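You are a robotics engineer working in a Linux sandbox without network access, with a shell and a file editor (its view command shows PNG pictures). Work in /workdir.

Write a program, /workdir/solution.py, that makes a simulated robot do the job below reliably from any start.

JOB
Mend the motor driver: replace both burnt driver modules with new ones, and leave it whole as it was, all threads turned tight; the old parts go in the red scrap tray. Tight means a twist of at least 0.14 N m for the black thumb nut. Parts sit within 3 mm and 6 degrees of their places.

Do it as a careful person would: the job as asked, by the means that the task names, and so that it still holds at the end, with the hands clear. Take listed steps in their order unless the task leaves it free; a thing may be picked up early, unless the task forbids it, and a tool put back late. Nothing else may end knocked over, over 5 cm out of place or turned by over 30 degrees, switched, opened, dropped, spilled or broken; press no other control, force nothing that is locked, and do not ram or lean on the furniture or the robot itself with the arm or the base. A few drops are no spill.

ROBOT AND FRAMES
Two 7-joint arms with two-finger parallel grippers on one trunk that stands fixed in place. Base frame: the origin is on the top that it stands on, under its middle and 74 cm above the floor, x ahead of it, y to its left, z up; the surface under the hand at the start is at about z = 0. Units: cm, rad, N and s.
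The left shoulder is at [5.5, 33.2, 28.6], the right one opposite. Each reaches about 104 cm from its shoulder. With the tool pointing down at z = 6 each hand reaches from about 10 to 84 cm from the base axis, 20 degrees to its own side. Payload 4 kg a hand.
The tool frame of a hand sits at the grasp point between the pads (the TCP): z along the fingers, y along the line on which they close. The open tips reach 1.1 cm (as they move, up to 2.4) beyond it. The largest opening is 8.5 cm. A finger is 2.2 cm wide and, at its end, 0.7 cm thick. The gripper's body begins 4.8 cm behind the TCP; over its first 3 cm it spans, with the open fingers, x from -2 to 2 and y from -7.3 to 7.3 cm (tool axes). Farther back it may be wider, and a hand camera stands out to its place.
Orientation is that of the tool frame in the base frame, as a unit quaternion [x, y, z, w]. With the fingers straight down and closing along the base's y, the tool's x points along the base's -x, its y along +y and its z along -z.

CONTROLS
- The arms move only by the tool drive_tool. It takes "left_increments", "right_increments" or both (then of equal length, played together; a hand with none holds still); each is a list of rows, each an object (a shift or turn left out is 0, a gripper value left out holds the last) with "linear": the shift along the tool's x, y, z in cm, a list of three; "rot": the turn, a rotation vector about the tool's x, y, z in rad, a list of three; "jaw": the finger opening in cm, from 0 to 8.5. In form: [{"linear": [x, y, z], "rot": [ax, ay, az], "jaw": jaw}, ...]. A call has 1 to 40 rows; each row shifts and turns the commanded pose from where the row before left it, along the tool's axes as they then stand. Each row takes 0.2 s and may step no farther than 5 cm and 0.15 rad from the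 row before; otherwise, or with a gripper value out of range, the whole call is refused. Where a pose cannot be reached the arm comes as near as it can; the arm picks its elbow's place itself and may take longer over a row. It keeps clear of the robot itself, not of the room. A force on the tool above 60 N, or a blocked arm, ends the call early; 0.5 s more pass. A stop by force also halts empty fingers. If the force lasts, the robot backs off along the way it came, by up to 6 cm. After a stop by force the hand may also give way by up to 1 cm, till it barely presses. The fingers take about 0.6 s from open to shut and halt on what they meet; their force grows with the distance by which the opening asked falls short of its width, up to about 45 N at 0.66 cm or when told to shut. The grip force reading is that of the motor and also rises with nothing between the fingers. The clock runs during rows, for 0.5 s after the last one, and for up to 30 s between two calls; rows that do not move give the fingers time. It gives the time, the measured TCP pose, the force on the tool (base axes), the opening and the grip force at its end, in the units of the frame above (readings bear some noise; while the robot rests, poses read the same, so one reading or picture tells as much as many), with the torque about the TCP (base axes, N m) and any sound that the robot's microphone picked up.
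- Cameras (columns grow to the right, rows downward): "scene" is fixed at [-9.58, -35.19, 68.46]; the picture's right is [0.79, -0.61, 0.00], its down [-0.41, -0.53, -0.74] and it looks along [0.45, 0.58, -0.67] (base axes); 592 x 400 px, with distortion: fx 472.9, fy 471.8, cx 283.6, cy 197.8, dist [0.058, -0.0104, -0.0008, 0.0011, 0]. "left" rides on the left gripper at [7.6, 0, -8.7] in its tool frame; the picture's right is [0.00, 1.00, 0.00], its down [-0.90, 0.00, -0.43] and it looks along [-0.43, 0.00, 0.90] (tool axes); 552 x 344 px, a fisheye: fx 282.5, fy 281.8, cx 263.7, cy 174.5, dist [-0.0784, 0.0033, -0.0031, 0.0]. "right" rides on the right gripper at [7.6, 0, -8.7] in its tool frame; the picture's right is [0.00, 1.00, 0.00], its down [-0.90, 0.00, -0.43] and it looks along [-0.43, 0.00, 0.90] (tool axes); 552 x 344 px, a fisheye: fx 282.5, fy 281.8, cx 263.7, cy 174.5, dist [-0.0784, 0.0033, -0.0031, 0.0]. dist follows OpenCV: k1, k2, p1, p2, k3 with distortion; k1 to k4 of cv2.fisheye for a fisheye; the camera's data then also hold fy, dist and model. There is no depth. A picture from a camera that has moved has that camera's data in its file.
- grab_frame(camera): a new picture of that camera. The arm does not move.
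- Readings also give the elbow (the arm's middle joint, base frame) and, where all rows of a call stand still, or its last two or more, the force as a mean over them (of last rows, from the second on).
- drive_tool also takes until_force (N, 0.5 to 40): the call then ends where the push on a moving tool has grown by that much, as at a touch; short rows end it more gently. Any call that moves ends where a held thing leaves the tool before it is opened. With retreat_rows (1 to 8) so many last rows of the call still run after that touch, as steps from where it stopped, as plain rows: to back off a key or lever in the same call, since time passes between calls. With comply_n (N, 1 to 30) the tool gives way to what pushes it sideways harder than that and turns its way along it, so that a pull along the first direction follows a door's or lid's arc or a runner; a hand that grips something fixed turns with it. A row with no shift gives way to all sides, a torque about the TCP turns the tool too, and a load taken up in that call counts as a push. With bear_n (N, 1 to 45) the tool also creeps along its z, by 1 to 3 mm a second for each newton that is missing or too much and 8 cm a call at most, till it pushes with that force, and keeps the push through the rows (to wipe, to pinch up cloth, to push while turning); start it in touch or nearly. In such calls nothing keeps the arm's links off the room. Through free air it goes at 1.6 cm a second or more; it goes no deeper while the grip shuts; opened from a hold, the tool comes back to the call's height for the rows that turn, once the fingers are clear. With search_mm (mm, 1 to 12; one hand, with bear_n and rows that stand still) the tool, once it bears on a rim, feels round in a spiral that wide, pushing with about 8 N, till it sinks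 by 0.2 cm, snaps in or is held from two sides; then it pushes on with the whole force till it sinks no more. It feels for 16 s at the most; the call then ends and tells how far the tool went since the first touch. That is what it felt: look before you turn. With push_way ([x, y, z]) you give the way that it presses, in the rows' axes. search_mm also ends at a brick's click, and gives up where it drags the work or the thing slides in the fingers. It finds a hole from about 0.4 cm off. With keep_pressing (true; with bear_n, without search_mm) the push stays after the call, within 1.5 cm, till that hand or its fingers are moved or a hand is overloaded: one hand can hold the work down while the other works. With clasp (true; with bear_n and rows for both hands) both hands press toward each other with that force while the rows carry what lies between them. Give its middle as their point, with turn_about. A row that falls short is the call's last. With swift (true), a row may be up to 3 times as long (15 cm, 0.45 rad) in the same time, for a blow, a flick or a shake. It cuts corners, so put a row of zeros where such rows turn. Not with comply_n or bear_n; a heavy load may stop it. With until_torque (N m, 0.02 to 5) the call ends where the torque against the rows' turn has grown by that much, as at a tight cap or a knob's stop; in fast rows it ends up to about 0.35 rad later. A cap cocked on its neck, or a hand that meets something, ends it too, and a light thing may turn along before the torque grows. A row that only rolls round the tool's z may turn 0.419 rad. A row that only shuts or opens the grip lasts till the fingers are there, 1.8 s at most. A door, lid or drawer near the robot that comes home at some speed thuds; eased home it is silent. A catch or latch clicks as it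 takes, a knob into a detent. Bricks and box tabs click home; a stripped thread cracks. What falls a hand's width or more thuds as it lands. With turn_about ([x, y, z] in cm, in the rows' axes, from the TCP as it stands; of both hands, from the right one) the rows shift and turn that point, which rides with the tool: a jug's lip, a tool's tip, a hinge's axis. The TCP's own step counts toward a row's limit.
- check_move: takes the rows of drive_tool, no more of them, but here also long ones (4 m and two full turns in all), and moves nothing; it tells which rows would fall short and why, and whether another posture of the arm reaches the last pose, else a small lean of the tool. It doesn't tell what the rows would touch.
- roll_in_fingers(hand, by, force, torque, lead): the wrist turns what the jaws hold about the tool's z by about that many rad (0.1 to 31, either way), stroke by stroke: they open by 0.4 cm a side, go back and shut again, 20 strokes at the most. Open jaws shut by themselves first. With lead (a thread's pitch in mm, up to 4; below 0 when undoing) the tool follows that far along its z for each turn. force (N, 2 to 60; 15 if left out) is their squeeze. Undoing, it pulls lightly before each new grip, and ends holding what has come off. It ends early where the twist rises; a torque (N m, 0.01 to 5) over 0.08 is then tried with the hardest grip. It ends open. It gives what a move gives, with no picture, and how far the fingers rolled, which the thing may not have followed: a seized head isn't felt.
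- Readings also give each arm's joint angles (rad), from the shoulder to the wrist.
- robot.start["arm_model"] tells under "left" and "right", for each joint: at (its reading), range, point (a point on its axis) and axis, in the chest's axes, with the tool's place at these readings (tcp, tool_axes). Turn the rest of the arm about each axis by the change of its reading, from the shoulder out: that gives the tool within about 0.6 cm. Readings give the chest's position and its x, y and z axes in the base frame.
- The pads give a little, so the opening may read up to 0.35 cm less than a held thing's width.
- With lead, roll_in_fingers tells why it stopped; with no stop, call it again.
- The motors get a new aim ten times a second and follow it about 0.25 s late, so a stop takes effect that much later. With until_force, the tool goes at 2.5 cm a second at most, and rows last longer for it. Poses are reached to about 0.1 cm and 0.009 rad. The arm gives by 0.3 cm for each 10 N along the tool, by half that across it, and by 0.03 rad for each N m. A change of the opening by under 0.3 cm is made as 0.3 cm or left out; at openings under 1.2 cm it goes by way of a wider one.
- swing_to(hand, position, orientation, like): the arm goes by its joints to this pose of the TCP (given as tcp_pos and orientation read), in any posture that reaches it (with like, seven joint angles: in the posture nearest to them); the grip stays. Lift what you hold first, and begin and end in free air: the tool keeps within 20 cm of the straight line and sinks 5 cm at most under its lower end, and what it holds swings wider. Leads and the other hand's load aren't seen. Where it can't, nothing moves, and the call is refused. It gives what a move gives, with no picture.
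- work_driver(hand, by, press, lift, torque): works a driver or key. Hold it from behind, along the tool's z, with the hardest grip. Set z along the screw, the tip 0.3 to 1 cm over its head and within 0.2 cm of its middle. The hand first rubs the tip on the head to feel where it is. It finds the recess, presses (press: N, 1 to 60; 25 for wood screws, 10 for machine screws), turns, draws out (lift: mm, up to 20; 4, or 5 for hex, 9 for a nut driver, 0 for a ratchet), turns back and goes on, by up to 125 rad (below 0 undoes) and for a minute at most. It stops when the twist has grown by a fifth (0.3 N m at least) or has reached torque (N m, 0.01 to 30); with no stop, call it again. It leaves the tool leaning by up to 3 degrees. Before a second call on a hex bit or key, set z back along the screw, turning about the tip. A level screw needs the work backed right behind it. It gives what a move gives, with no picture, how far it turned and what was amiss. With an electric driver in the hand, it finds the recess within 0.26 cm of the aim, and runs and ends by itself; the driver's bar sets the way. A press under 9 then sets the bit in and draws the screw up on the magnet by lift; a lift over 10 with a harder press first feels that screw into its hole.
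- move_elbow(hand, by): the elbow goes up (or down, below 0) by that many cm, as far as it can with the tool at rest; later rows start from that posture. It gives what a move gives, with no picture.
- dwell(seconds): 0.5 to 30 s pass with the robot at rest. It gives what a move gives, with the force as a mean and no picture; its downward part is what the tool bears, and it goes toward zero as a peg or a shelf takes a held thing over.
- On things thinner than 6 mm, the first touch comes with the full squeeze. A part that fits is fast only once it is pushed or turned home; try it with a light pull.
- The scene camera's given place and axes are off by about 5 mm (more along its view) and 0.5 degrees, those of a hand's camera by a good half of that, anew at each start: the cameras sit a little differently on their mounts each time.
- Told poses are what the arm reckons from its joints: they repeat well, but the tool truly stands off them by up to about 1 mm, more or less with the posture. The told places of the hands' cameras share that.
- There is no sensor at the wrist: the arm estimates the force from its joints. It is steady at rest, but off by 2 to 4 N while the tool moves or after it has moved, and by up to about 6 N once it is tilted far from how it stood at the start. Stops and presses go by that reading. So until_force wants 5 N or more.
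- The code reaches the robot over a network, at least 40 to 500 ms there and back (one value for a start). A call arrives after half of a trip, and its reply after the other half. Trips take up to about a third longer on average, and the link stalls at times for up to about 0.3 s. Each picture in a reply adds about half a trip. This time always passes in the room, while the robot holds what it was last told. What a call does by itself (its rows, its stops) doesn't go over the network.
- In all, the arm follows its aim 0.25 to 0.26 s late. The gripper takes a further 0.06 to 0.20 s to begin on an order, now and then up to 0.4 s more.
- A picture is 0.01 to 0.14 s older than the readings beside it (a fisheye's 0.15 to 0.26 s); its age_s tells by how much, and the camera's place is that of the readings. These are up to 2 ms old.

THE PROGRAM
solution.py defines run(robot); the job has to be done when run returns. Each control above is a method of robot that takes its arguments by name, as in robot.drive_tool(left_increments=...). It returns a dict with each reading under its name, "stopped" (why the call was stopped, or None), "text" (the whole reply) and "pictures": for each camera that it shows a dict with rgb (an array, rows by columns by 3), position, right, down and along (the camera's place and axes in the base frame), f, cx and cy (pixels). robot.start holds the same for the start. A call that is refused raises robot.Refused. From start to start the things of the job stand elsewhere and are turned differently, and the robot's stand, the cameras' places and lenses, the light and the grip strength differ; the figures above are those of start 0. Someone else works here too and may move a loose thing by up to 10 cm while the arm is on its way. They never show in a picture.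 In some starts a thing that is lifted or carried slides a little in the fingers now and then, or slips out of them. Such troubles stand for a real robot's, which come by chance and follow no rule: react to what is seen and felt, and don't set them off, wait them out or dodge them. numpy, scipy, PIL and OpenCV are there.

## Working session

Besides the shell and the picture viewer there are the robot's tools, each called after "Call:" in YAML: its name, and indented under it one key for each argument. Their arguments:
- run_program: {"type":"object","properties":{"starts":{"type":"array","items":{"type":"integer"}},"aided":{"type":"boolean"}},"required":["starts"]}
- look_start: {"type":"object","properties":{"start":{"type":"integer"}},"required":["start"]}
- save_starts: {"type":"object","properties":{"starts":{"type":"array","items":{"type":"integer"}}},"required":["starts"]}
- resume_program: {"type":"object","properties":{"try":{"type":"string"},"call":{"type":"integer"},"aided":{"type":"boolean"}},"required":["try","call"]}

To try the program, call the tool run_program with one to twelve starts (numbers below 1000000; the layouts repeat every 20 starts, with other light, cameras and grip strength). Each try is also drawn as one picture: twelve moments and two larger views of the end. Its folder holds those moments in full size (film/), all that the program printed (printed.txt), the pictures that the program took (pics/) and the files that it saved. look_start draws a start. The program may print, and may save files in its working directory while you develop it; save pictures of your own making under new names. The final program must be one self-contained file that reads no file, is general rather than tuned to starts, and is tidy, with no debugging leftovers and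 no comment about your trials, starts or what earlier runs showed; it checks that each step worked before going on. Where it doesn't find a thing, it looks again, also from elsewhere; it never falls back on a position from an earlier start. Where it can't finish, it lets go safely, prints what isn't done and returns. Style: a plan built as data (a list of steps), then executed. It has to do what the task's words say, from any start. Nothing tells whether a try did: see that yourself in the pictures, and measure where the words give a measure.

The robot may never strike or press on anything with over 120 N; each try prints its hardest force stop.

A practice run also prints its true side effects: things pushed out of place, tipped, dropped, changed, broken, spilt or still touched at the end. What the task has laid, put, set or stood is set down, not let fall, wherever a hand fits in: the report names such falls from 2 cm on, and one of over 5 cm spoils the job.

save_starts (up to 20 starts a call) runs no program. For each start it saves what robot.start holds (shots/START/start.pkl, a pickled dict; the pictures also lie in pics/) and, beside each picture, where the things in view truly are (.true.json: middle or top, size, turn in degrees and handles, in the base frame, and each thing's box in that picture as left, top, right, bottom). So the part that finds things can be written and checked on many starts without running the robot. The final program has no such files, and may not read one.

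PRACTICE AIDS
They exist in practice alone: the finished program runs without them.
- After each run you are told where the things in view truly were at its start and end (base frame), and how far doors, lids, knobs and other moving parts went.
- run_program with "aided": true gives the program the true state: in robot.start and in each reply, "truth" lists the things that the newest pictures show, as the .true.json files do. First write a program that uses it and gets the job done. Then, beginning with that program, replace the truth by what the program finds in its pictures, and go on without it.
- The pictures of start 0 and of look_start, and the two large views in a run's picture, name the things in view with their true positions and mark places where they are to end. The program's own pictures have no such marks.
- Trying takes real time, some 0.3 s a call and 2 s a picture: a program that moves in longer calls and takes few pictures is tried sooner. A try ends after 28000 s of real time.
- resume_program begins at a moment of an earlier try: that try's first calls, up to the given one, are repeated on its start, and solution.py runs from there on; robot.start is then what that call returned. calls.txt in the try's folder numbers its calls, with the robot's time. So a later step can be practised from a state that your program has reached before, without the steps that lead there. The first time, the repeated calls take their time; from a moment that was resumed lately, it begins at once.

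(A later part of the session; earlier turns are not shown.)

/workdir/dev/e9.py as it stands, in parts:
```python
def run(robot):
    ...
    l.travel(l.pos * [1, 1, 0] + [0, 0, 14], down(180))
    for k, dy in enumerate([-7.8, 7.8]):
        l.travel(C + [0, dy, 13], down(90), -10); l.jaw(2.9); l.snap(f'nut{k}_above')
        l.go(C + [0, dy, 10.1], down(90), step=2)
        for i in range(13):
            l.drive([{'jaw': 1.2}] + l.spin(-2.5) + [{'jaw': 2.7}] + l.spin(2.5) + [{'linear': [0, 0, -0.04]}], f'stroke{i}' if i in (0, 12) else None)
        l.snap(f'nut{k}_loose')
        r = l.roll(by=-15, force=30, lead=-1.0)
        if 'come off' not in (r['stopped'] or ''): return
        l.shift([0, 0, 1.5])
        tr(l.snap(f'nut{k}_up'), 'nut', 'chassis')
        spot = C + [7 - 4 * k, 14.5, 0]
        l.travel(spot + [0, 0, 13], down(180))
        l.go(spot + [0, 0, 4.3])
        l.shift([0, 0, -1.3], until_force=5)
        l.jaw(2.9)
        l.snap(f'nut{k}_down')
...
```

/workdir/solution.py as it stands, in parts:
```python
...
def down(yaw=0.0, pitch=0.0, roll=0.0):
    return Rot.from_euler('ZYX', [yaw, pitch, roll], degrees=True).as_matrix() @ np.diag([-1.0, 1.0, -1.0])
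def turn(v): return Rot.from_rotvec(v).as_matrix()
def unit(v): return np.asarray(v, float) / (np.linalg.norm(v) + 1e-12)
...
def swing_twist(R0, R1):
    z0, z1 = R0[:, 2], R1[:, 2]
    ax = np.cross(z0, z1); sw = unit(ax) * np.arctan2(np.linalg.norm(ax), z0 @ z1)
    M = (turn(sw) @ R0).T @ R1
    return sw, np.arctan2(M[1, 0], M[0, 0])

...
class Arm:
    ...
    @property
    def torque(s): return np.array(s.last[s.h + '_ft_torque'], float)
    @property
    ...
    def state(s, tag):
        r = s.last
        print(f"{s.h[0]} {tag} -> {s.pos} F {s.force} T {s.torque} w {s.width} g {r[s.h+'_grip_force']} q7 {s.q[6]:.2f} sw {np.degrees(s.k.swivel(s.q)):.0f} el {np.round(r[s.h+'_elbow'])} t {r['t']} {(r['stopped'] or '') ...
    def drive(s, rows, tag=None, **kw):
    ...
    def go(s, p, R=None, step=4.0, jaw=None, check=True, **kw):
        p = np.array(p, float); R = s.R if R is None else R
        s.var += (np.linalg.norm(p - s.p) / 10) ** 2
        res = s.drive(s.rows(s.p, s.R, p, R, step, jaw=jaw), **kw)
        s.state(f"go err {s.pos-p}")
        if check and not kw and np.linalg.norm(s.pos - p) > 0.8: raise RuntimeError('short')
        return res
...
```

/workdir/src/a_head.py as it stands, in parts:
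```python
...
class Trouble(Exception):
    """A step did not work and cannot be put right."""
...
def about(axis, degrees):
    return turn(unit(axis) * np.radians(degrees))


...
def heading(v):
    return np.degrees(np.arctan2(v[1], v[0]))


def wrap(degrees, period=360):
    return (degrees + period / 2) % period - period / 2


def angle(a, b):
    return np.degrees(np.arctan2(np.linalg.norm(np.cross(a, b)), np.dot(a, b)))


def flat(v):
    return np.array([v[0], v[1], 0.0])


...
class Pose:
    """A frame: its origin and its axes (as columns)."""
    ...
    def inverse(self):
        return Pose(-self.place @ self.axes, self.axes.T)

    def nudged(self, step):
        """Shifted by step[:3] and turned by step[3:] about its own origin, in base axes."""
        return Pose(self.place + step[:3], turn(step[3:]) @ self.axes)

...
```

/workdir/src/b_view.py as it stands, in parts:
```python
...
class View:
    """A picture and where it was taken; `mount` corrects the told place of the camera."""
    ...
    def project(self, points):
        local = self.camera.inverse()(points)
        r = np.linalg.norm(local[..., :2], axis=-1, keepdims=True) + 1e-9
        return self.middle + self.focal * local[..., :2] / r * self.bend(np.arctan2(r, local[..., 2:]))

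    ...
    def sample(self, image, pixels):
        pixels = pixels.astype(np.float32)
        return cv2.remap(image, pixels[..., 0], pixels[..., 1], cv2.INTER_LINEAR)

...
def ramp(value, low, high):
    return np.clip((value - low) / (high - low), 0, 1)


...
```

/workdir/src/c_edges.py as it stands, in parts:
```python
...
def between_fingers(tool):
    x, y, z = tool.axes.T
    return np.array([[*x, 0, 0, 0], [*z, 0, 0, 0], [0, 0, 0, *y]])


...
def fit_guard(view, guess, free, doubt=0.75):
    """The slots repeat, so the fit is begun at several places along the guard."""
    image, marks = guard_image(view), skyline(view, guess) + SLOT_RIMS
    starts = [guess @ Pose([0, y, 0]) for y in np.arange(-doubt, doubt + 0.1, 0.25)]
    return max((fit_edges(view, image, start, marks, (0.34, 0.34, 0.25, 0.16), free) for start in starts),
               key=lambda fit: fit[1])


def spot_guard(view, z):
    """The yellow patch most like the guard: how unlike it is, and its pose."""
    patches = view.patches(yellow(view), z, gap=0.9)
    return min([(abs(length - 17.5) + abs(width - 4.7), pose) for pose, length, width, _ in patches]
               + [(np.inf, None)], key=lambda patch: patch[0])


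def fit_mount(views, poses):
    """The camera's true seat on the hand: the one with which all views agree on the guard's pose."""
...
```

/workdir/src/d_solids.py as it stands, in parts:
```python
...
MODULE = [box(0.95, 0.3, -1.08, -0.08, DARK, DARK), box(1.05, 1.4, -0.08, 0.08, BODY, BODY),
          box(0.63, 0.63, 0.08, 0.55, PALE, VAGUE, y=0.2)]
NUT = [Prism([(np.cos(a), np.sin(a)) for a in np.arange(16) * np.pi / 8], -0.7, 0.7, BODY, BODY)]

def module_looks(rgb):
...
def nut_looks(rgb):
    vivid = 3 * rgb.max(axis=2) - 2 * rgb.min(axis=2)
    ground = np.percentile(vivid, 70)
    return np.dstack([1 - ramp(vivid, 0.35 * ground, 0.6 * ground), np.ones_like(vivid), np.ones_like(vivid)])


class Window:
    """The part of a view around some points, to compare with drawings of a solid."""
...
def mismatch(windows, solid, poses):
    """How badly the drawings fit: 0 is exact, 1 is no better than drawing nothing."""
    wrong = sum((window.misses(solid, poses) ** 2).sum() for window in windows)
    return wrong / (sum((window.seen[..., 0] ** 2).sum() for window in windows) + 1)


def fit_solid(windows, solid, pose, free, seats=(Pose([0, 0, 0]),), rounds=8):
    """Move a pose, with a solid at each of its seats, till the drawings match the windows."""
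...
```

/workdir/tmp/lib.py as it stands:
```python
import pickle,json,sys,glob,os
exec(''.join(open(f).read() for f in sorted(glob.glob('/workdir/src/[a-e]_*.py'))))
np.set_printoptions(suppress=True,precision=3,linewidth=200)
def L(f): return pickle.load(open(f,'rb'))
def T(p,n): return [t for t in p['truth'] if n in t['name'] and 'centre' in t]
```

View /workdir/tmp/m.png

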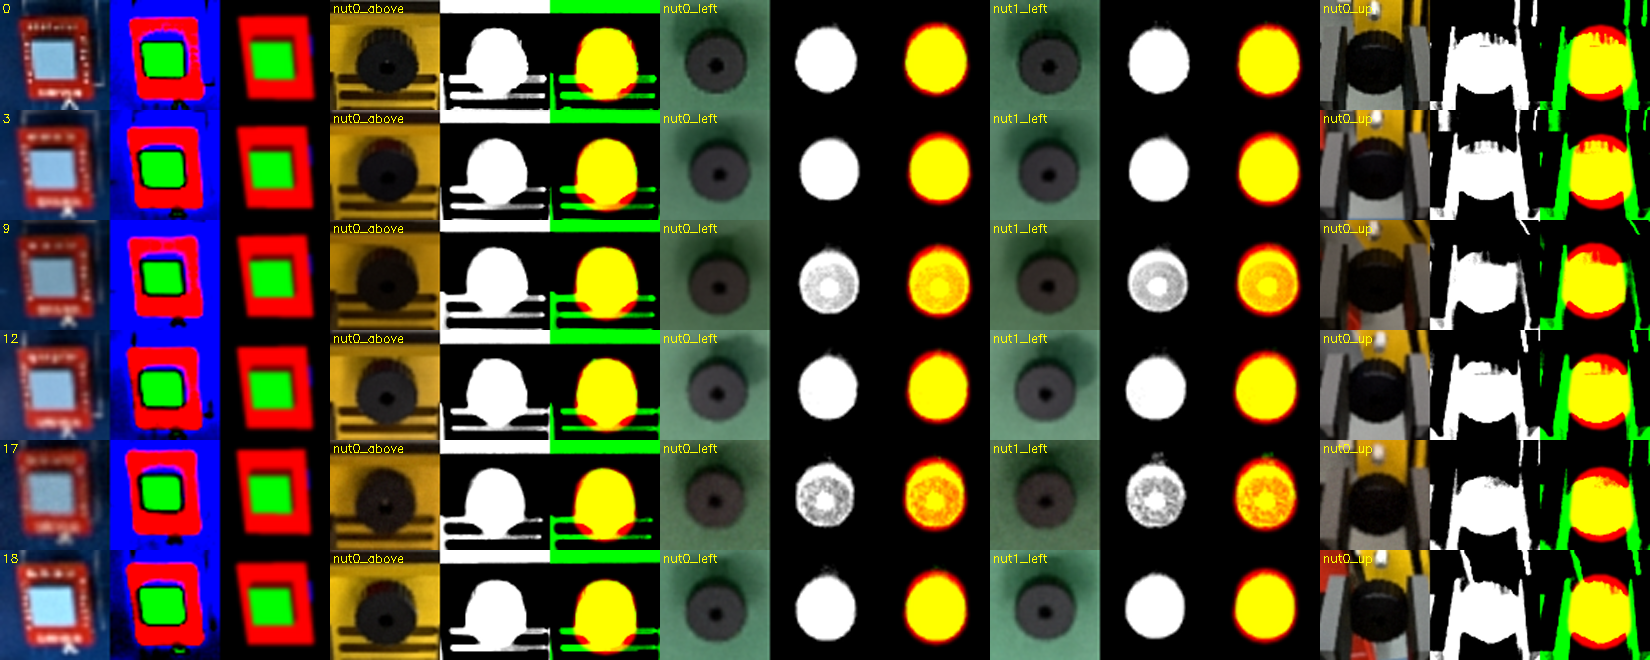

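```bash
cd /workdir; python3 - <<'EOF'
p='src/d_solids.py'; s=open(p).read()
s=s.replace('''    vivid = 3 * rgb.max(axis=2) - 2 * rgb.min(axis=2)
    ground = np.percentile(vivid, 70)
    return np.dstack([1 - ramp(vivid, 0.35 * ground, 0.6 * ground), np.ones_like(vivid), np.ones_like(vivid)])
''','''    """A nut is darker than the ground that it lies on, and lacks its colour."""
    ground = np.median(rgb, axis=(0, 1))
    weights = 1 / 3 + 3 * unit(ground - ground.mean())
    body = 1 - ramp(rgb @ weights / (ground @ weights), 0.36, 0.62)
    return np.dstack([body, np.ones_like(body), np.ones_like(body)])
''').replace('[(np.cos(a), np.sin(a)) for a in np.arange(16) * np.pi / 8], -0.7, 0.7','[(0.95 * np.cos(a), 0.95 * np.sin(a)) for a in np.arange(16) * np.pi / 8], -0.7, 0.7')
s+='''

def corners(solid):
    return np.vstack([prism.corners for prism in solid])


def lowest(solid, pose):
    return pose(corners(solid))[:, 2].min()


def fit_resting(windows, solid, place, rests):
    """Find which way a solid lies: try each of its ways of resting at each heading."""
    fits = []
    for rest in rests:
        starts = [Pose(place, about(Z, yaw) @ rest) for yaw in range(0, 360, 20)]
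        starts.sort(key=lambda pose: mismatch(windows, solid, [pose]))
        fits += [fit_solid(windows, solid, pose, SLIDE_AND_RISE) for pose in starts[:4]]
    return min(fits, key=lambda fit: fit[1])


MODULE_RESTS = [about(X, a) for a in (0, 42, -42, 180)] + [about(Y, a) for a in (84, -84)]
'''
open(p,'w').write(s)
EOF
cat > src/f_arm.py <<'EOF'


# ---------------------------------------------------------------- arms

TIP = 2.3          # how far the nearly shut fingertips reach beyond the TCP
FINGER_HALF = 1.1


class Chain:
    """An arm's joints, to choose postures that keep the elbow near the robot."""

    def __init__(self, start, hand):
        model = start['arm_model'][hand]
        chest = Pose(start['chest position'], np.array(start['chest axes']).T)
        self.side = 1 if hand == 'left' else -1
        self.at, self.range, self.points = np.array(model['at']), np.array(model['range']), chest(model['point'])
        self.axes = np.array([unit(chest.axes @ axis) for axis in model['axis']])
        self.tool = chest @ Pose(model['tcp'], np.array(model['tool_axes']).T)

    def forward(self, joints):
        """The tool's pose, and a point and the axis of each joint."""
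        frame, points, axes = Pose([0, 0, 0]), [], []
        for point, axis, turned in zip(self.points, self.axes, turn(self.axes * (joints - self.at)[:, None])):
            points.append(frame(point))
            axes.append(frame.axes @ axis)
            frame = frame @ Pose(point - turned @ point, turned)
        return frame @ self.tool, np.array(points), np.array(axes)

    def swivel(self, joints):
        """How far the elbow leans outward from straight above the line from shoulder to wrist."""
        points = self.forward(joints)[1]
        line, elbow = unit(points[5] - points[1]), points[3] - points[1]
        up = unit(Z - line * line[2])
        return np.arctan2(self.side * elbow @ np.cross(up, line), elbow @ up)

    def solve(self, joints, goal, swivel=None):
        joints = np.array(joints, float)
        for _ in range(60):
            tool, points, axes = self.forward(joints)
            slopes = np.vstack([np.cross(axes, tool.place - points).T / 40, axes.T])
            error = np.r_[(goal.place - tool.place) / 40, Rotation.from_matrix(goal.axes @ tool.axes.T).as_rotvec()]
            if swivel is not None:
                now = self.swivel(joints)
                row = [(self.swivel(joints + 1e-4 * way) - now) / 1e-4 for way in np.eye(7)[:4]]
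                slopes, error = np.vstack([slopes, row + [0, 0, 0]]), np.r_[error, swivel - now]
            if np.abs(error).max() < 1e-3:
                return joints
            step = slopes.T @ np.linalg.solve(slopes @ slopes.T + 1e-4 * np.eye(len(error)), error)
            joints += step * min(1, 0.3 / np.abs(step).max())
        return None

    def posture(self, goal, swivel):
        """Joint angles for a tool pose with the elbow up, or None."""
        wrist = goal([0, 0, -31]) - self.points[1]
        lean = -np.sign(swivel) * 0.6
        joints = np.array([lean - self.side * np.arctan2(wrist[1], wrist[0]), 0.5, lean, 1.9, 0, 0.8, 0])
        joints[6] = self.side * swing_twist(self.forward(joints)[0].axes, goal.axes)[1]
        joints = self.solve(joints, goal, np.radians(swivel))
        if joints is None:
            return None
        joints[6] = wrap(joints[6], 2 * np.pi)
        return joints if ((joints > self.range[:, 0] + 0.03) & (joints < self.range[:, 1] - 0.03)).all() else None

    def route(self, start, end):
        """Postures between two others, so close together that the tool keeps to a straight line."""
        first, last = self.forward(start)[0], self.forward(end)[0]
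        for count in range(1, 9):
            way = [start]
            for part in np.arange(1, count) / count:
                joints = start + (end - start) * part
                axes = self.forward(joints)[0].axes
                pointing = unit(first.axes[:, 2] * (1 - part) + last.axes[:, 2] * part)
                goal = Pose(first.place * (1 - part) + last.place * part, turn(np.cross(axes[:, 2], pointing)) @ axes)
                solved = self.solve(joints, goal)
                way.append(joints if solved is None else solved)
            way.append(end)
            places = [self.forward(joints)[0].place for joints in way]
            bulges = [self.forward((a + b) / 2)[0].place - (p + q) / 2
                      for a, b, p, q in zip(way, way[1:], places, places[1:])]
            if np.linalg.norm(bulges, axis=1).max() < 0.7:
                break
        return way[1:-1]


def roll_rows(radians):
    count = int(np.ceil(abs(radians) / 0.41))
    return [{'rot': [0, 0, radians / count]}] * count


class Arm:
    """One arm with its gripper and camera. `aim` is the pose last commanded, `tool` the one measured."""

    def __init__(self, robot, hand):
        self.robot, self.hand = robot, hand
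        self.chain = Chain(robot.start, hand)
        self.mount = np.zeros(6)
        self.reply = robot.start
        self.aim = self.tool

    def reading(self, name):
        return np.array(self.reply[f'{self.hand}_{name}'], float)

    @property
    def tool(self):
        return Pose(self.reading('tcp_pos'), Rotation.from_quat(self.reading('orientation')).as_matrix())

    @property
    def width(self):
        return float(self.reading('grip_width'))

    def look(self):
        time.sleep(0.3)
        return View(self.robot.grab_frame(camera=self.hand)['pictures'][self.hand], self.mount)

    def drive(self, rows, **options):
        """Play rows; gives the reason if they were stopped."""
        for first in range(0, len(rows), 40):
            self.reply = self.robot.drive_tool(**{f'{self.hand}_increments': rows[first:first + 40]}, **options)
            if self.reply['stopped']:
                break
        for row in rows:
            self.aim = self.aim @ Pose(row.get('linear', [0, 0, 0]), turn(row.get('rot', [0, 0, 0])))
        if self.reply['stopped'] or 'bear_n' in options:
            self.aim = self.tool
        return self.reply['stopped']

    def glide(self, goal, step=3.0, **options):
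        """Go to a pose in a straight line; gives the reason if it was stopped."""
        tilt, twist = swing_twist(self.aim.axes, goal.axes)
        shift = goal.place - self.aim.place
        count = int(np.ceil(max(1, np.linalg.norm(shift) / step, (np.linalg.norm(tilt) + abs(twist)) / 0.14)))
        frames = [turn(tilt * k / count) @ self.aim.axes @ turn(Z * twist * k / count) for k in range(count + 1)]
        return self.drive([{'linear': (shift @ a / count).tolist(), 'rot': Rotation.from_matrix(a.T @ b).as_rotvec().tolist()}
                           for a, b in zip(frames, frames[1:])], **options)

    def shift(self, by, step=3.0, **options):
        return self.glide(Pose(self.aim.place + by, self.aim.axes), step, **options)

    def rise(self, z, step=3.0):
        if self.aim.place[2] < z:
            self.shift(Z * (z - self.aim.place[2]), step)

    def jaw(self, opening):
        self.drive([{'jaw': float(opening)}])

    def roll(self, **options):
        self.reply = self.robot.roll_in_fingers(hand=self.hand, **options)
        self.aim = self.tool
        return self.reply['stopped'] or ''

    def strain(self, goal, swivel=-20):
        """How far the wrist is rolled from its middle at a pose; infinite where it is out of reach."""
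        joints = self.chain.posture(goal, swivel)
        return np.inf if joints is None else abs(joints[6])

    def travel(self, goal, swivel=-20, wrist=None):
        """Go through free air to a pose, with the elbow at that swivel. `wrist` sets the last joint instead of the roll."""
        postures = (self.chain.posture(goal, swivel + change) for change in (0, -12, 12, -24, 24))
        end = next((joints for joints in postures if joints is not None), None)
        if end is None:
            raise Trouble(f'the {self.hand} hand cannot reach {np.round(goal.place)}')
        if wrist is not None:
            goal = goal @ Pose([0, 0, 0], turn(Z * self.chain.side * (wrist - end[6])))
            end[6] = wrist
        stops = [(self.chain.forward(joints)[0], joints) for joints in self.chain.route(self.reading('joint angles'), end)]
        for pose, joints in stops + [(goal, end)]:
            self.reply = self.robot.swing_to(hand=self.hand, position=pose.place.tolist(), like=joints.tolist(),
                                             orientation=Rotation.from_matrix(pose.axes).as_quat().tolist())
            self.aim = self.tool if self.reply['stopped'] else pose
        if np.linalg.norm(self.tool.place - goal.place) > 1:
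            raise Trouble(f'the {self.hand} hand was stopped on its way to {np.round(goal.place)}')
EOF
cat > src/g_job.py <<'EOF'


# ---------------------------------------------------------------- the job

# Places are in the frame of the chassis: its middle at table height, y along its studs.
CRUISE = 11.6                      # TCP height at which the fingertips clear everything
BOARD_TOP, MAT_TOP = 1.0, 1.2
SOCKETS = (4.5, 1.5, -1.5, -4.5)
SEATED = 3.08                      # height of a seated module's origin
PLATES = {'fan guard': (0.9, 7.5, 1.9), 'fan block': (1.2, 6.6, 3.1), 'heat sink': (1.8, 5.4, 4.9)}  # thickness, top on the studs, top in the pile
PILE = (9.3, 2.0)
NUT_SPOTS = {-1: (7.0, 15.0), 1: (3.0, 15.0)}
TURNING_SPOT = (-9.3, -7.0)
SEARCH_SPOTS = [(-8, -19), (-8, -4), (-10, -32), (4, -16), (-14, -14), (2, 12), (2, 0)]
TRIES = 4


def seat(y):
    return Pose([0, y, SEATED], about(Z, -90))


def finger_room(module, upright_tool, leans):
    """Where in the tool a module is held best, if the fingers are to clear the bench at both leans."""
    turned = upright_tool.T @ module.axes
    body = corners(MODULE) @ (about(Y, leans[0]).T @ turned).T
    edge = np.linspace(-1, 1, 21)[:, None] * ([0, 1.4, 0] if abs(turned[1, 0]) > 0.7 else [1.05, 0, 0])
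    edge = edge @ (about(Y, leans[0]).T @ turned).T
    ups = [about(Y, lean).T @ -Z for lean in leans]
    tips = np.array([[-FINGER_HALF, 0, TIP], [FINGER_HALF, 0, TIP]])

    def worth(place):
        clear = min((tips @ up).min() - ((body + place) @ up).min() for up in ups)
        cover = ramp(FINGER_HALF - np.abs(edge[:, 0] + place[0]), 0, 0.3) * ramp(TIP - edge[:, 2] - place[2], 0, 0.5)
        return cover.mean() - 3 * max(0, 0.15 - clear) - 0.02 * abs(place[0])

    return max((np.array([x, 0, z]) for x in np.arange(-1, 1.01, 0.05) for z in np.arange(1.2, 2.6, 0.05)), key=worth)


class Job:
    def __init__(self, robot):
        self.robot = robot
        self.left, self.right = Arm(robot, 'left'), Arm(robot, 'right')
        self.site = None       # pose of the chassis
        self.aside = {}        # where each part that was set aside lay when last seen
        self.burnt = []        # sockets of the burnt modules
        self.sound = []        # sockets that hold a sound module
        self.tray = None

    def over(self, x, y, z=CRUISE, yaw=180):
        return self.site @ Pose([x, y, z], down(yaw))

    # ------------------------------------------------------------ handling

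    def take(self, arm, grip, opening, width):
        """Come down the last bit to a grip and shut the fingers; tells whether they hold that width."""
        arm.jaw(opening)
        arm.glide(grip @ Pose([0, 0, -2.2]))
        if arm.glide(grip, 0.45, until_force=12) and (grip.place - arm.tool.place) @ grip.axes[:, 2] > 0.35:
            return False
        arm.jaw(max(0, width - 1))
        return abs(arm.width - width) < 0.35

    def set_down(self, arm, pose, opening):
        """Lower what is held till it stands, at about this pose of the tool, and let go."""
        arm.glide(pose.nudged(np.r_[0, 0, 0.9, 0, 0, 0]))
        arm.shift(-Z * 1.0, 0.2, until_force=7)
        arm.jaw(opening)

    # ------------------------------------------------------------ getting ready

    def find_driver(self):
        unlike, pose = min((spot_guard(View(picture), GUARD_TOP) for picture in self.robot.start['pictures'].values()),
                           key=lambda patch: patch[0])
        for y in (15, 0, -15):
            if unlike < 4.5:
                break
            self.left.travel(Pose([28, y, 22], about(Y, -20) @ down(180)))
            unlike, pose = spot_guard(self.left.look(), GUARD_TOP)
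        if unlike >= 4.5:
            raise Trouble('the driver was not found')
        self.site = Pose(flat(pose.place), pose.axes)

    def park_right(self):
        self.right.rise(CRUISE)
        self.right.travel(Pose([30, -50, 19], down(0)), 5, wrist=0)

    def clear_the_way(self):
        x, y, _ = self.site.place
        here = self.right.tool.place
        self.right.travel(Pose([min(here[0], x), here[1], 21], down(0)), -5, wrist=0)
        self.park_right()
        here = self.left.tool.place
        self.left.travel(Pose([min(here[0], x), min(here[1], y + 12), 21], down(180)))

    def calibrate(self):
        """Look at the guard from four sides, to place it and to learn how the camera sits on the hand."""
        for height in (16, 18, 15):
            views, poses = [], []
            for x, y, z, yaw in ((0, 0, height, 270), (0, 0, height, 180), (0, 0, height, 90), (-1, -16, height + 4, 180)):
                self.left.travel(self.over(x, y, z, yaw))
                view = self.left.look()
                unlike, guess = spot_guard(view, GUARD_TOP)
                if unlike < 4.5:
                    self.site = Pose(flat(guess.place), guess.axes)
                    views.append(view)
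                    poses.append(fit_guard(view, guess, SLIDE_AND_RISE)[0])
            if len(views) == 4:
                mount, guard, share = fit_mount(views, poses)
                print('mount', mount, guard.place, guard.yaw, share)  #dev
                if share > 0.65:
                    self.left.mount, self.site = mount, Pose(flat(guard.place), guard.axes)
                    return
        raise Trouble('the guard could not be measured')

    def follow_guard(self, view):
        """The chassis has some play in its nest: place it anew by the guard that lies on it."""
        guard, share = fit_guard(view, self.site @ Pose(Z * GUARD_TOP), SLIDE, doubt=0)
        print('guard', guard.place, guard.yaw, share)  #dev
        if share > 0.6:
            self.site = Pose(flat(guard.place), guard.axes)
        return share > 0.6

    # ------------------------------------------------------------ opening

    def take_off_nut(self, end):
        arm = self.left
        for _ in range(TRIES):
            arm.travel(self.over(0, end * STUD_Y, 13, 90), -10)
            self.follow_guard(arm.look())
            if self.take(arm, self.over(0, end * STUD_Y, 10.15, 90), 3.0, 1.95):
                break
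            arm.jaw(3.0)
            arm.rise(13)
        else:
            raise Trouble('the nut could not be gripped')
        for _ in range(8):
            arm.drive(2 * ([{'jaw': 1.0}] + roll_rows(-2) + [{'jaw': 2.7}] + roll_rows(2) + [{'linear': [0, 0, -0.025]}]))
        if not any('come off' in arm.roll(by=-15, force=30, lead=-1.0) for _ in range(3)):
            raise Trouble('the nut does not come off')
        arm.jaw(1.0)
        held_at = arm.tool.place[2] - 8.75
        arm.shift(Z * 1.5)
        arm.look()  #dev
        arm.travel(self.over(*NUT_SPOTS[end], arm.aim.place[2]))
        self.set_down(arm, self.over(*NUT_SPOTS[end], MAT_TOP + 0.7 + held_at), 3.0)
        arm.rise(CRUISE)
        self.aside[end] = self.site @ Pose([*NUT_SPOTS[end], MAT_TOP + 0.7])
        self.find_nut(end)

    def find_nut(self, end):
        pose = self.aside[end]
        pose, wrong = fit_solid([Window(self.left.look(), pose.place, 1.9, nut_looks)], NUT, pose, SLIDE[:2])
        print('nut', pose.place, wrong)  #dev
        self.aside[end] = pose
        return pose

    def take_off_plate(self, name):
        arm = self.left
        thickness, top, piled = PLATES[name]
        above = 2.4 - thickness
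        arm.jaw(8.5)  #dev
        arm.travel(self.over(7.6, 0, 13, 0 + 180) @ Pose([0, 0, 0]) if 0 else self.over(-6, 0, 13))  #dev
        arm.look()  #dev
        arm.travel(self.over(0, 0, CRUISE, 90))
        view = arm.look()
        if name == 'fan guard':
            self.follow_guard(view)
        if not self.take(arm, self.over(0, 0, top + above, 90), 5.6, 4.4):
            raise Trouble(f'the {name} could not be gripped')
        arm.rise(8.9 + thickness + above, 1.0)
        arm.look()  #dev
        arm.glide(self.over(*PILE, arm.aim.place[2], 90))
        self.set_down(arm, self.over(*PILE, piled + above, 90), 5.6)
        arm.rise(CRUISE)
        arm.look()  #dev
        self.aside[name] = self.site @ Pose([*PILE, piled])
        arm.travel(self.over(PILE[0] - 7, PILE[1], CRUISE))  #dev
        arm.look()  #dev

    # ------------------------------------------------------------ modules

    def follow_modules(self, view):
        """Place the open chassis anew by the sound modules in it."""
        seats = [seat(y) for y in self.sound]
        windows = [Window(view, self.site(each.place), 1.7, module_looks) for each in seats]
        site, wrong = fit_solid(windows, MODULE, self.site, SLIDE, seats)
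        print('site', site.place, site.yaw, wrong)  #dev
        if wrong < 0.35:
            self.site = site
        return wrong < 0.35

    def measure_chassis(self):
        for x, yaw in ((-2, 180), (-4, 180), (0, 150), (0, 210)):
            self.left.travel(self.over(x, 0, CRUISE + 0.5, yaw))
            view = self.left.look()
            if self.follow_modules(view):
                return view
        raise Trouble('the modules in the chassis could not be measured')

    def find_burnt(self):
        self.left.jaw(5.6)
        for x in (-2, -4, 0):
            self.left.travel(self.over(x, 0, CRUISE + 0.5))
            view = self.left.look()
            pads = np.array([[(0.2 + dx, y + dy, SEATED + 0.55) for dx in (-0.4, 0.4) for dy in (-0.4, 0.4)] for y in SOCKETS])
            blue = view.sample(view.rgb, view.project(self.site(pads)))[..., 2].mean(axis=1)
            print('pads', blue)  #dev
            self.burnt = [y for y, level in zip(SOCKETS, blue) if level < 0.5 * blue.max()]
            self.sound = [y for y in SOCKETS if y not in self.burnt]
            if len(self.burnt) == 2:
                return
        raise Trouble('the two burnt modules could not be told from the others')

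    def find_tray(self):
        for x, y in ((1, -17), (1, -26), (-6, -17), (4, -8)):
            self.left.travel(self.over(x, y, 17))
            view = self.left.look()
            for pose, length, width, _ in view.patches(module_looks(view.rgb)[..., 0] > 0.5, 2.9, gap=0.2):
                if 10 < length < 14.5 and 8 < width < 12:
                    print('tray', pose.place, pose.yaw, length, width)  #dev
                    return Pose(flat(pose.place), pose.axes)
        raise Trouble('the scrap tray was not found')

    def pull_burnt(self, index):
        """One hand holds the chassis down by the next module inward while the other pulls."""
        y = self.burnt[index]
        side = int(np.sign(y))
        puller, holder = (self.left, self.right) if side > 0 else (self.right, self.left)
        self.tray = self.find_tray()
        self.measure_chassis()
        yaw = {self.left: 270, self.right: 90}
        hold = about(Y, 8) @ about(X, 37 * side) @ down(yaw[holder])
        hold = self.site @ Pose([0.2, y - 3.3 * side, SEATED + 0.58], hold) @ Pose([-FINGER_HALF, 0, -2.35])
        grip = self.site @ Pose([0, y, 2.6], about(X, -12 * side) @ down(yaw[puller])) @ Pose([0, 0, -TIP])
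        self.left.travel(self.over(0, 12, 14, 270))
        self.right.travel(self.over(0, -22, 16, 90), -5)
        holder.jaw(0)
        holder.travel(hold.nudged(np.r_[0, 0, 7, 0, 0, 0]), -5)
        holder.shift(-Z * 6.6)
        holder.drive([{}] * 3, bear_n=30, push_way=(-hold.axes[2]).tolist(), keep_pressing=True)
        puller.jaw(3.8)
        puller.travel(grip.nudged(np.r_[0, 2 * side, 7, 0, 0, 0]), -10)
        if not self.take(puller, grip, 3.8, 2.8):
            raise Trouble('the burnt module could not be gripped')
        puller.shift(Z * 2.0, 0.15)
        puller.look()  #dev
        if abs(puller.width - 2.8) > 0.35:
            raise Trouble('the burnt module did not come out')
        puller.shift(np.array([0, side, 6.0]))
        puller.shift(np.array([0, 6.0 * side, 0]))
        holder.shift(Z * 8)
        holder.aim = holder.tool
        if holder is self.right:
            self.park_right()
        else:
            holder.travel(self.over(0, 12, 14, 270))
        place = self.tray([0, 2.0 - 4.0 * index, 0])
        tool = min((Pose(place + Z * CRUISE, self.tray.axes @ down(a)) for a in (90, 270)), key=puller.strain)
        puller.travel(Pose(tool.place, about(tool.axes[:, 1], 0) @ tool.axes))
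        puller.look()  #dev
        self.set_down(puller, Pose(place + Z * 4.3, tool.axes), 3.6)
        puller.rise(CRUISE)
        puller.look()  #dev
        if puller is self.right:
            self.park_right()

    def red_spots(self, view):
        """Places of small red things that lie loose on the bench."""
        patches = view.patches(module_looks(view.rgb)[..., 0] > 0.5, 1.6, gap=0.2)
        spots = [pose.place for pose, length, _, area in patches if length < 4.8 and area > 1.0]
        local = [self.site.inverse()(spot) for spot in spots]
        return [spot for spot, (x, y, _) in zip(spots, local) if -26 < x < 13 and -42 < y < 28 and (abs(x) > 5 or abs(y) > 9)]

    def measure_module(self, near):
        """Look at a loose module from two sides; gives its pose, or None if none lies there."""
        views = []
        for yaw in (180, 115):
            self.left.travel(Pose(flat(near) + Z * CRUISE, down(yaw)))
            views.append(self.left.look())
            spots = [spot for spot in self.red_spots(views[-1]) if np.linalg.norm(flat(spot - near)) < 4]
            if not spots:
                return None
            near = min(spots, key=lambda spot: np.linalg.norm(spot - near))
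        pose, wrong = fit_resting([Window(view, near, 2.4, module_looks) for view in views], MODULE, near, MODULE_RESTS)
        floor = lowest(MODULE, pose)
        print('module', pose.place, pose.yaw, angle(pose.axes[:, 2], Z), floor, wrong)  #dev
        if wrong > 0.4:
            return None
        return pose.nudged(np.r_[0, 0, (BOARD_TOP if floor > 0.5 else 0) - floor, 0, 0, 0])

    def find_module(self, near=None):
        self.left.jaw(8.5)
        pose = None if near is None else self.measure_module(near)
        for x, y in SEARCH_SPOTS:
            if pose is not None:
                break
            self.left.travel(self.over(x, y, 18))
            for spot in sorted(self.red_spots(self.left.look()), key=lambda spot: -spot[1]):
                pose = pose or self.measure_module(spot)
        if pose is None:
            raise Trouble('no new module was found')
        return pose

    def take_module(self, module, tool, place, width):
        """Pick a loose module up so that it sits at `place` in the tool, looking once more on the way."""
        arm = self.left
        grip = Pose(module.place - tool @ place, tool)
        arm.travel(Pose(grip([0, 0, -4.5]) * [1, 1, 0] + Z * CRUISE, tool))
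        arm.jaw(width + 0.9)
        arm.glide(grip @ Pose([0, 0, -4.5]))
        module, wrong = fit_solid([Window(arm.look(), module.place, 2.0, module_looks)], MODULE, module, SLIDE)
        print('again', module.place, module.yaw, wrong)  #dev
        grip = Pose(module.place - tool @ place, tool)
        if wrong < 0.45 and self.take(arm, grip, width + 0.9, width):
            return grip.inverse() @ module
        arm.jaw(width + 0.9)
        arm.rise(CRUISE)
        return None

    def turn_module(self, module):
        """Turn a module that does not stand upright toward upright, by leaning the hand; gives its new place."""
        arm = self.left
        hinge = int(np.argmin(np.abs(module.axes[2, :2]) + [0, 0.1]))
        width = (2.1, 2.8)[hinge]
        spot = self.site([*TURNING_SPOT, BOARD_TOP])
        yaw = heading(module.axes[:, hinge]) + 90
        tool = min((down(yaw), down(yaw + 180)), key=lambda axes: arm.strain(Pose(flat(module.place) + Z * CRUISE, axes)))
        up = module.axes[:, 2]
        tilt = np.degrees(np.arctan2(up @ tool[:, 0], up[2]))
        ready = np.linalg.norm(flat(module.place - spot)) < 2 and abs(module.axes[:, hinge] @ self.site.axes[:, 0]) > 0.95
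        if abs(tilt) < 50:
            leans, end_yaw = (0, tilt), 270 if tilt > 0 else 90
        elif ready and (up @ self.site.axes[:, 1] < 0.5):
            tool = down(heading(module.axes[:, hinge] * np.sign(module.axes[:, hinge] @ self.site.axes[:, 0])) + 90)
            leans, end_yaw = (max(-42, -0.4 * abs(tilt)), min(60, 0.6 * abs(tilt))), 270
        else:
            leans, end_yaw = (0, 0), 90 if tilt > 0 else 270
        place = finger_room(module, tool, leans)
        print('turn', tilt, leans, place)  #dev
        held = self.take_module(module, tool @ about(Y, leans[0]), place, width)
        if held is None:
            return module.place
        end = self.site.axes @ down(end_yaw) @ about(Y, leans[1])
        end = Pose(spot - end @ held.place - Z * lowest(MODULE, Pose([0, 0, 0], end @ held.axes)), end)
        arm.rise(9)
        arm.travel(Pose(flat(end.place) + Z * 9, end.axes))
        arm.look()  #dev
        self.set_down(arm, end, width + 1.2)
        arm.look()  #dev
        arm.glide(arm.aim @ Pose([0, 0, -3.5]))
        arm.rise(CRUISE)
        return spot

    def fetch_module(self):
        """Take a new module by its ends, upright; gives its pose in the tool."""
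        near = None
        for _ in range(2 * TRIES):
            module = self.find_module(near)
            near = module.place
            if angle(module.axes[:, 2], Z) > 10:
                near = self.turn_module(module)
                continue
            tool = min((down(module.yaw), down(module.yaw + 180)),
                       key=lambda axes: self.left.strain(Pose(flat(module.place) + Z * 5, axes)))
            held = self.take_module(module, tool, np.array([0, 0, 1.75]), 2.8)
            if held is not None:
                return held
        raise Trouble('a new module could not be picked up')

    def fit_new(self, index):
        arm, y = self.left, self.burnt[index]
        self.measure_chassis()
        held = self.fetch_module()
        arm.rise(CRUISE + 0.3)
        home = self.site @ seat(y) @ held.inverse()
        arm.travel(Pose(flat(home.place) + Z * (CRUISE + 0.3), home.axes), -10)
        arm.glide(home.nudged(np.r_[0, 0, 2.5, 0, 0, 0]))
        view = arm.look()
        seen, wrong = fit_solid([Window(view, arm.tool(held.place), 1.7, module_looks)], MODULE, arm.tool @ held, between_fingers(arm.tool))
        now = arm.tool.inverse() @ seen
        print('in hand', held.place, now.place, angle(now.axes[:, 2], -Z), wrong)  #dev
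        arm.glide(home.nudged(np.r_[0, 0, 1.0, 0, 0, 0]))
        arm.drive([{}] * 2, bear_n=15, search_mm=3)
        print('depth', arm.tool.place - home.place)  #dev
        arm.jaw(3.8)
        arm.shift(Z * 3)
        arm.aim = arm.tool
        arm.jaw(0)
        arm.glide(Pose(self.site([0.15, y, 7.0]), home.axes))
        arm.drive([{}] * 5, bear_n=40)
        print('pressed', arm.tool.place)  #dev
        arm.shift(Z * 7)
        arm.aim = arm.tool
        arm.jaw(5.6)
        self.sound.append(y)
        self.measure_chassis()

    # ------------------------------------------------------------ closing

    def put_on_plate(self, name):
        arm = self.left
        thickness, top, piled = PLATES[name]
        above = 2.4 - thickness
        plate = self.aside[name]
        arm.travel(self.over(PILE[0] - 7, PILE[1], CRUISE))  #dev
        arm.look()  #dev
        arm.travel(plate @ Pose([0, 0, CRUISE - piled], down(90)))
        arm.look()  #dev
        if not self.take(arm, plate @ Pose(Z * above, down(90)), 5.6, 4.4):
            raise Trouble(f'the {name} could not be gripped')
        arm.rise(8.9 + thickness + above)
        arm.glide(self.over(0, 0, arm.aim.place[2], 90))
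        arm.look()  #dev
        arm.glide(self.over(0, 0, top + above - 0.1, 90), 0.3, until_force=8)
        print('plate down', arm.tool.place[2] - top - above)  #dev
        arm.look()  #dev
        if arm.tool.place[2] > top + above + 0.3:
            raise Trouble(f'the {name} does not go onto the studs')
        arm.jaw(5.6)
        arm.rise(CRUISE)
        arm.look()  #dev

    def twist_felt(self):
        """Turn a little further in small steps; the readings scatter, so their mean is taken."""
        twists = []
        for _ in range(10):
            self.left.drive([{'rot': [0, 0, 0.035]}, {}])
            twists.append(self.left.reading('ft_torque')[2])
        print('twists', np.array(twists), np.mean(twists), self.left.width)  #dev
        return np.mean(twists)

    def put_on_nut(self, end):
        arm = self.left
        arm.travel(Pose(flat(self.aside[end].place) + Z * CRUISE, down(180)))
        nut = self.find_nut(end)
        if not self.take(arm, nut @ Pose(Z * 1.75, down(180)), 3.0, 1.95):
            raise Trouble('the nut could not be gripped')
        arm.look()  #dev
        arm.rise(12.5)
        arm.travel(self.over(0, end * STUD_Y, 12.5, 180), -45)
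        self.follow_guard(arm.look())
        arm.glide(self.over(0, end * STUD_Y, 11.3, 180))
        arm.shift(-Z * 1.1, 0.15, until_force=6)
        print('nut down', arm.tool.place)  #dev
        arm.look()  #dev
        arm.shift(Z * 0.1)
        arm.roll(by=5, force=30, lead=0.8, torque=0.2)
        arm.travel(Pose(arm.tool.place, down(270)), -45, wrist=-0.8)
        for _ in range(7):
            arm.drive(2 * ([{'jaw': 1.0}] + roll_rows(2) + [{'jaw': 2.7}] + roll_rows(-2) + [{'linear': [0, 0, 0.025]}]))
        self.twist_felt()  #dev
        arm.jaw(1.0)  #dev
        self.twist_felt()  #dev
        for _ in range(TRIES):
            if 'twist' in arm.roll(by=12, force=30, lead=0.8, torque=0.22):
                arm.travel(Pose(self.site([0, end * STUD_Y, 10.1]), down(270)), -30, wrist=-0.5)
                arm.jaw(0)
                if self.twist_felt() > 0.17:
                    break
        else:
            raise Trouble('the nut did not get tight')
        arm.jaw(3.0)
        arm.rise(13)
        arm.look()  #dev

    def withdraw(self):
        self.left.travel(self.over(-2, 6, 18))
        self.left.look()  #dev

    def let_go(self):
        pass


PLAN = [
    ('find the driver', Job.find_driver),
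    ('clear the way', Job.clear_the_way),
    ('measure the driver', Job.calibrate),
    ('take off the right nut', Job.take_off_nut, -1),
    ('take off the left nut', Job.take_off_nut, 1),
    *[(f'take off the {name}', Job.take_off_plate, name) for name in PLATES],
    ('find the burnt modules', Job.find_burnt),
    ('scrap the first burnt module', Job.pull_burnt, 0),
    ('fit the first new module', Job.fit_new, 0),
    ('scrap the second burnt module', Job.pull_burnt, 1),
    ('fit the second new module', Job.fit_new, 1),
    *[(f'put on the {name}', Job.put_on_plate, name) for name in reversed(PLATES)],
    ('screw on the left nut', Job.put_on_nut, 1),
    ('screw on the right nut', Job.put_on_nut, -1),
    ('withdraw', Job.withdraw),
]


def run(robot):
    job = Job(robot)
    for number, (name, action, *arguments) in enumerate(PLAN):
        try:
            action(job, *arguments)
        except (Trouble, robot.Refused) as trouble:
            print(f'Could not {name}: {trouble}')
            job.let_go()
            print('Not done: ' + '; '.join(step[0] for step in PLAN[number:]))
            return
    print('The driver is mended.')
EOF
cat > dev/tail.py <<'EOF'


# ---- development wrapper
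import pickle, base64, traceback
np.set_printoptions(suppress=True, precision=3, linewidth=220)
_print = print
def print(*a):
    with open('log.txt', 'a') as f: _print(*a, file=f)

class Spy:
    def __init__(s, robot, n):
        s.r, s.start, s.Refused, s.n, s.step = robot, robot.start, robot.Refused, n, ''
    def __getattr__(s, name):
        def call(**kw):
            s.n += 1
            res = getattr(s.r, name)(**kw)
            h = kw.get('hand') or kw.get('camera') or ('left' if 'left_increments' in kw else 'right')
            if name == 'grab_frame':
                pic = dict(res['pictures'][h]); arm = getattr(s.job, h)
                pic.update(tcp=arm.tool.place, R=arm.tool.axes, truth=res.get('truth'), width=arm.width, mount=arm.mount, step=s.step)
                if s.job.site is not None: pic['site'] = (s.job.site.place, s.job.site.axes)
                pickle.dump(pic, open(f'p{s.n:03d}.pkl', 'wb')); print(f'   {s.n} picture {h}')
                return res
            rows = kw.get(h + '_increments')
            what = f"{len(rows)} rows {rows[0] if len(rows) == 1 and 'jaw' in rows[0] else ''}" if rows else ''
            opt = {k: v for k, v in kw.items() if not k.endswith('increments') and k not in ('hand', 'position', 'orientation', 'like', 'push_way')}
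            print(f"   {s.n} {h[0]} {name[:5]} {what} {opt or ''} -> {res[h + '_tcp_pos']} F {res[h + '_ft_force']} w {res[h + '_grip_width']} q7 {res[h + '_joint angles'][6]:.2f} el {np.round(res[h + '_elbow'])} t {res['t']} {res.get('heard') or ''} {res.get('fingers rolled') or ''} {(res['stopped'] or '')[:200]}")
            return res
        return call

def run(robot):
    first, calls = 0, 0
    if STATE:
        saved = pickle.loads(base64.b64decode(STATE)); first, calls = saved['next'], saved['calls']
        robot.start.setdefault('arm_model', saved['arm_model'])
    spy = Spy(robot, calls); job = Job(spy); spy.job = job
    pack = lambda v: ('pose', v.place, v.axes) if isinstance(v, Pose) else {k: pack(x) for k, x in v.items()} if isinstance(v, dict) else v
    unpack = lambda v: Pose(*v[1:]) if isinstance(v, tuple) and len(v) == 3 and isinstance(v[0], str) else {k: unpack(x) for k, x in v.items()} if isinstance(v, dict) else v
    if STATE:
        vars(job).update(unpack(saved['job'])); job.left.mount = saved['mount']
    for number, (name, action, *arguments) in list(enumerate(PLAN))[first:LAST]:
        print(f'== {number} {name} (after call {spy.n})'); spy.step = name
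        try:
            action(job, *arguments)
        except Exception as e:
            print('FAILED', traceback.format_exc()); _print('FAILED', number, name, repr(e))
            if isinstance(e, (Trouble, robot.Refused)): job.let_go()
            return
        pickle.dump(dict(next=number + 1, calls=spy.n, arm_model=robot.start['arm_model'], mount=job.left.mount,
                         job=pack({k: v for k, v in vars(job).items() if k not in ('robot', 'left', 'right')})), open(f'state{number + 1}.pkl', 'wb'))
    print('ALL DONE')
EOF
cat > build.py <<'EOF'
"""build.py final | build.py dev [last] [run step]"""
import sys, glob, base64, pickle, re
src = ''.join(open(f).read() for f in sorted(glob.glob('/workdir/src/*.py')))
if sys.argv[1] == 'final':
    src = ''.join(l for l in src.splitlines(True) if not l.rstrip().endswith('#dev'))
else:
    last = sys.argv[2] if len(sys.argv) > 2 else 'None'
    state = None
    if len(sys.argv) > 3:
        raw = open(f'/workdir/runs/{sys.argv[3]}/state{sys.argv[4]}.pkl', 'rb').read(); state = base64.b64encode(raw)
        print('resume', sys.argv[3], 'call', pickle.loads(raw)['calls'])
    src += open('/workdir/dev/tail.py').read() + f'\nLAST = {last}\nSTATE = {state!r}\n'
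compile(src, 'solution.py', 'exec')
open('/workdir/solution.py', 'w').write(src)
EOF
python3 build.py dev; sed -i 's/\[a-e\]_/[a-g]_/' tmp/lib.py; cat > tmp/t6.py <<'EOF'
exec(open('tmp/lib.py').read())
for rest,tool,leans in [(about(X,180),down(90),(-42,60)),(about(X,180),down(90),(0,0)),(about(X,42),down(90),(0,42)),(about(X,42),down(270),(0,-42)),(about(Y,84),down(180),(-33,50))]:
    m=Pose([0,0,0],rest); up=rest[:,2]; tilt=np.degrees(np.arctan2(up@tool[:,0],up[2]))
    held=(tool@about(Y,leans[0])).T@rest
    print('tilt',round(tilt),leans,finger_room(m,tool,leans),'end tilt',angle((down(270)@about(Y,leans[1])@held)[:,2],Z),'pick z',(tool@about(Y,leans[0]))[:,2],'cam z',(tool@about(Y,leans[0]))[2,0],'place z',(down(270)@about(Y,leans[1]))[:,2])
EOF
python3 tmp/t6.py
```

```text
tilt 180 (-42, 60) [0.35 0.   2.45] end tilt 77.99999999992198 pick z [ 0.     0.669 -0.743] cam z -0.6691306063583136 place z [ 0.     0.866 -0.5  ]
tilt 180 (0, 0) [-0.05  0.    1.9 ] end tilt 179.99999999981998 pick z [ 0.  0. -1.] cam z 0.0 place z [ 0.  0. -1.]
tilt 42 (0, 42) [-0.1   0.    1.95] end tilt 6.023037169281184e-11 pick z [ 0.  0. -1.] cam z 0.0 place z [ 0.     0.669 -0.743]
tilt -42 (0, -42) [0.1  0.   1.95] end tilt 1.8068685857624264e-10 pick z [ 0.  0. -1.] cam z 0.0 place z [-0.    -0.669 -0.743]
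tilt 84 (-33, 50) [-0.1   0.    2.05] end tilt 0.9999999999990069 pick z [-0.545  0.    -0.839] cam z -0.544639035014544 place z [ 0.     0.766 -0.643]
```

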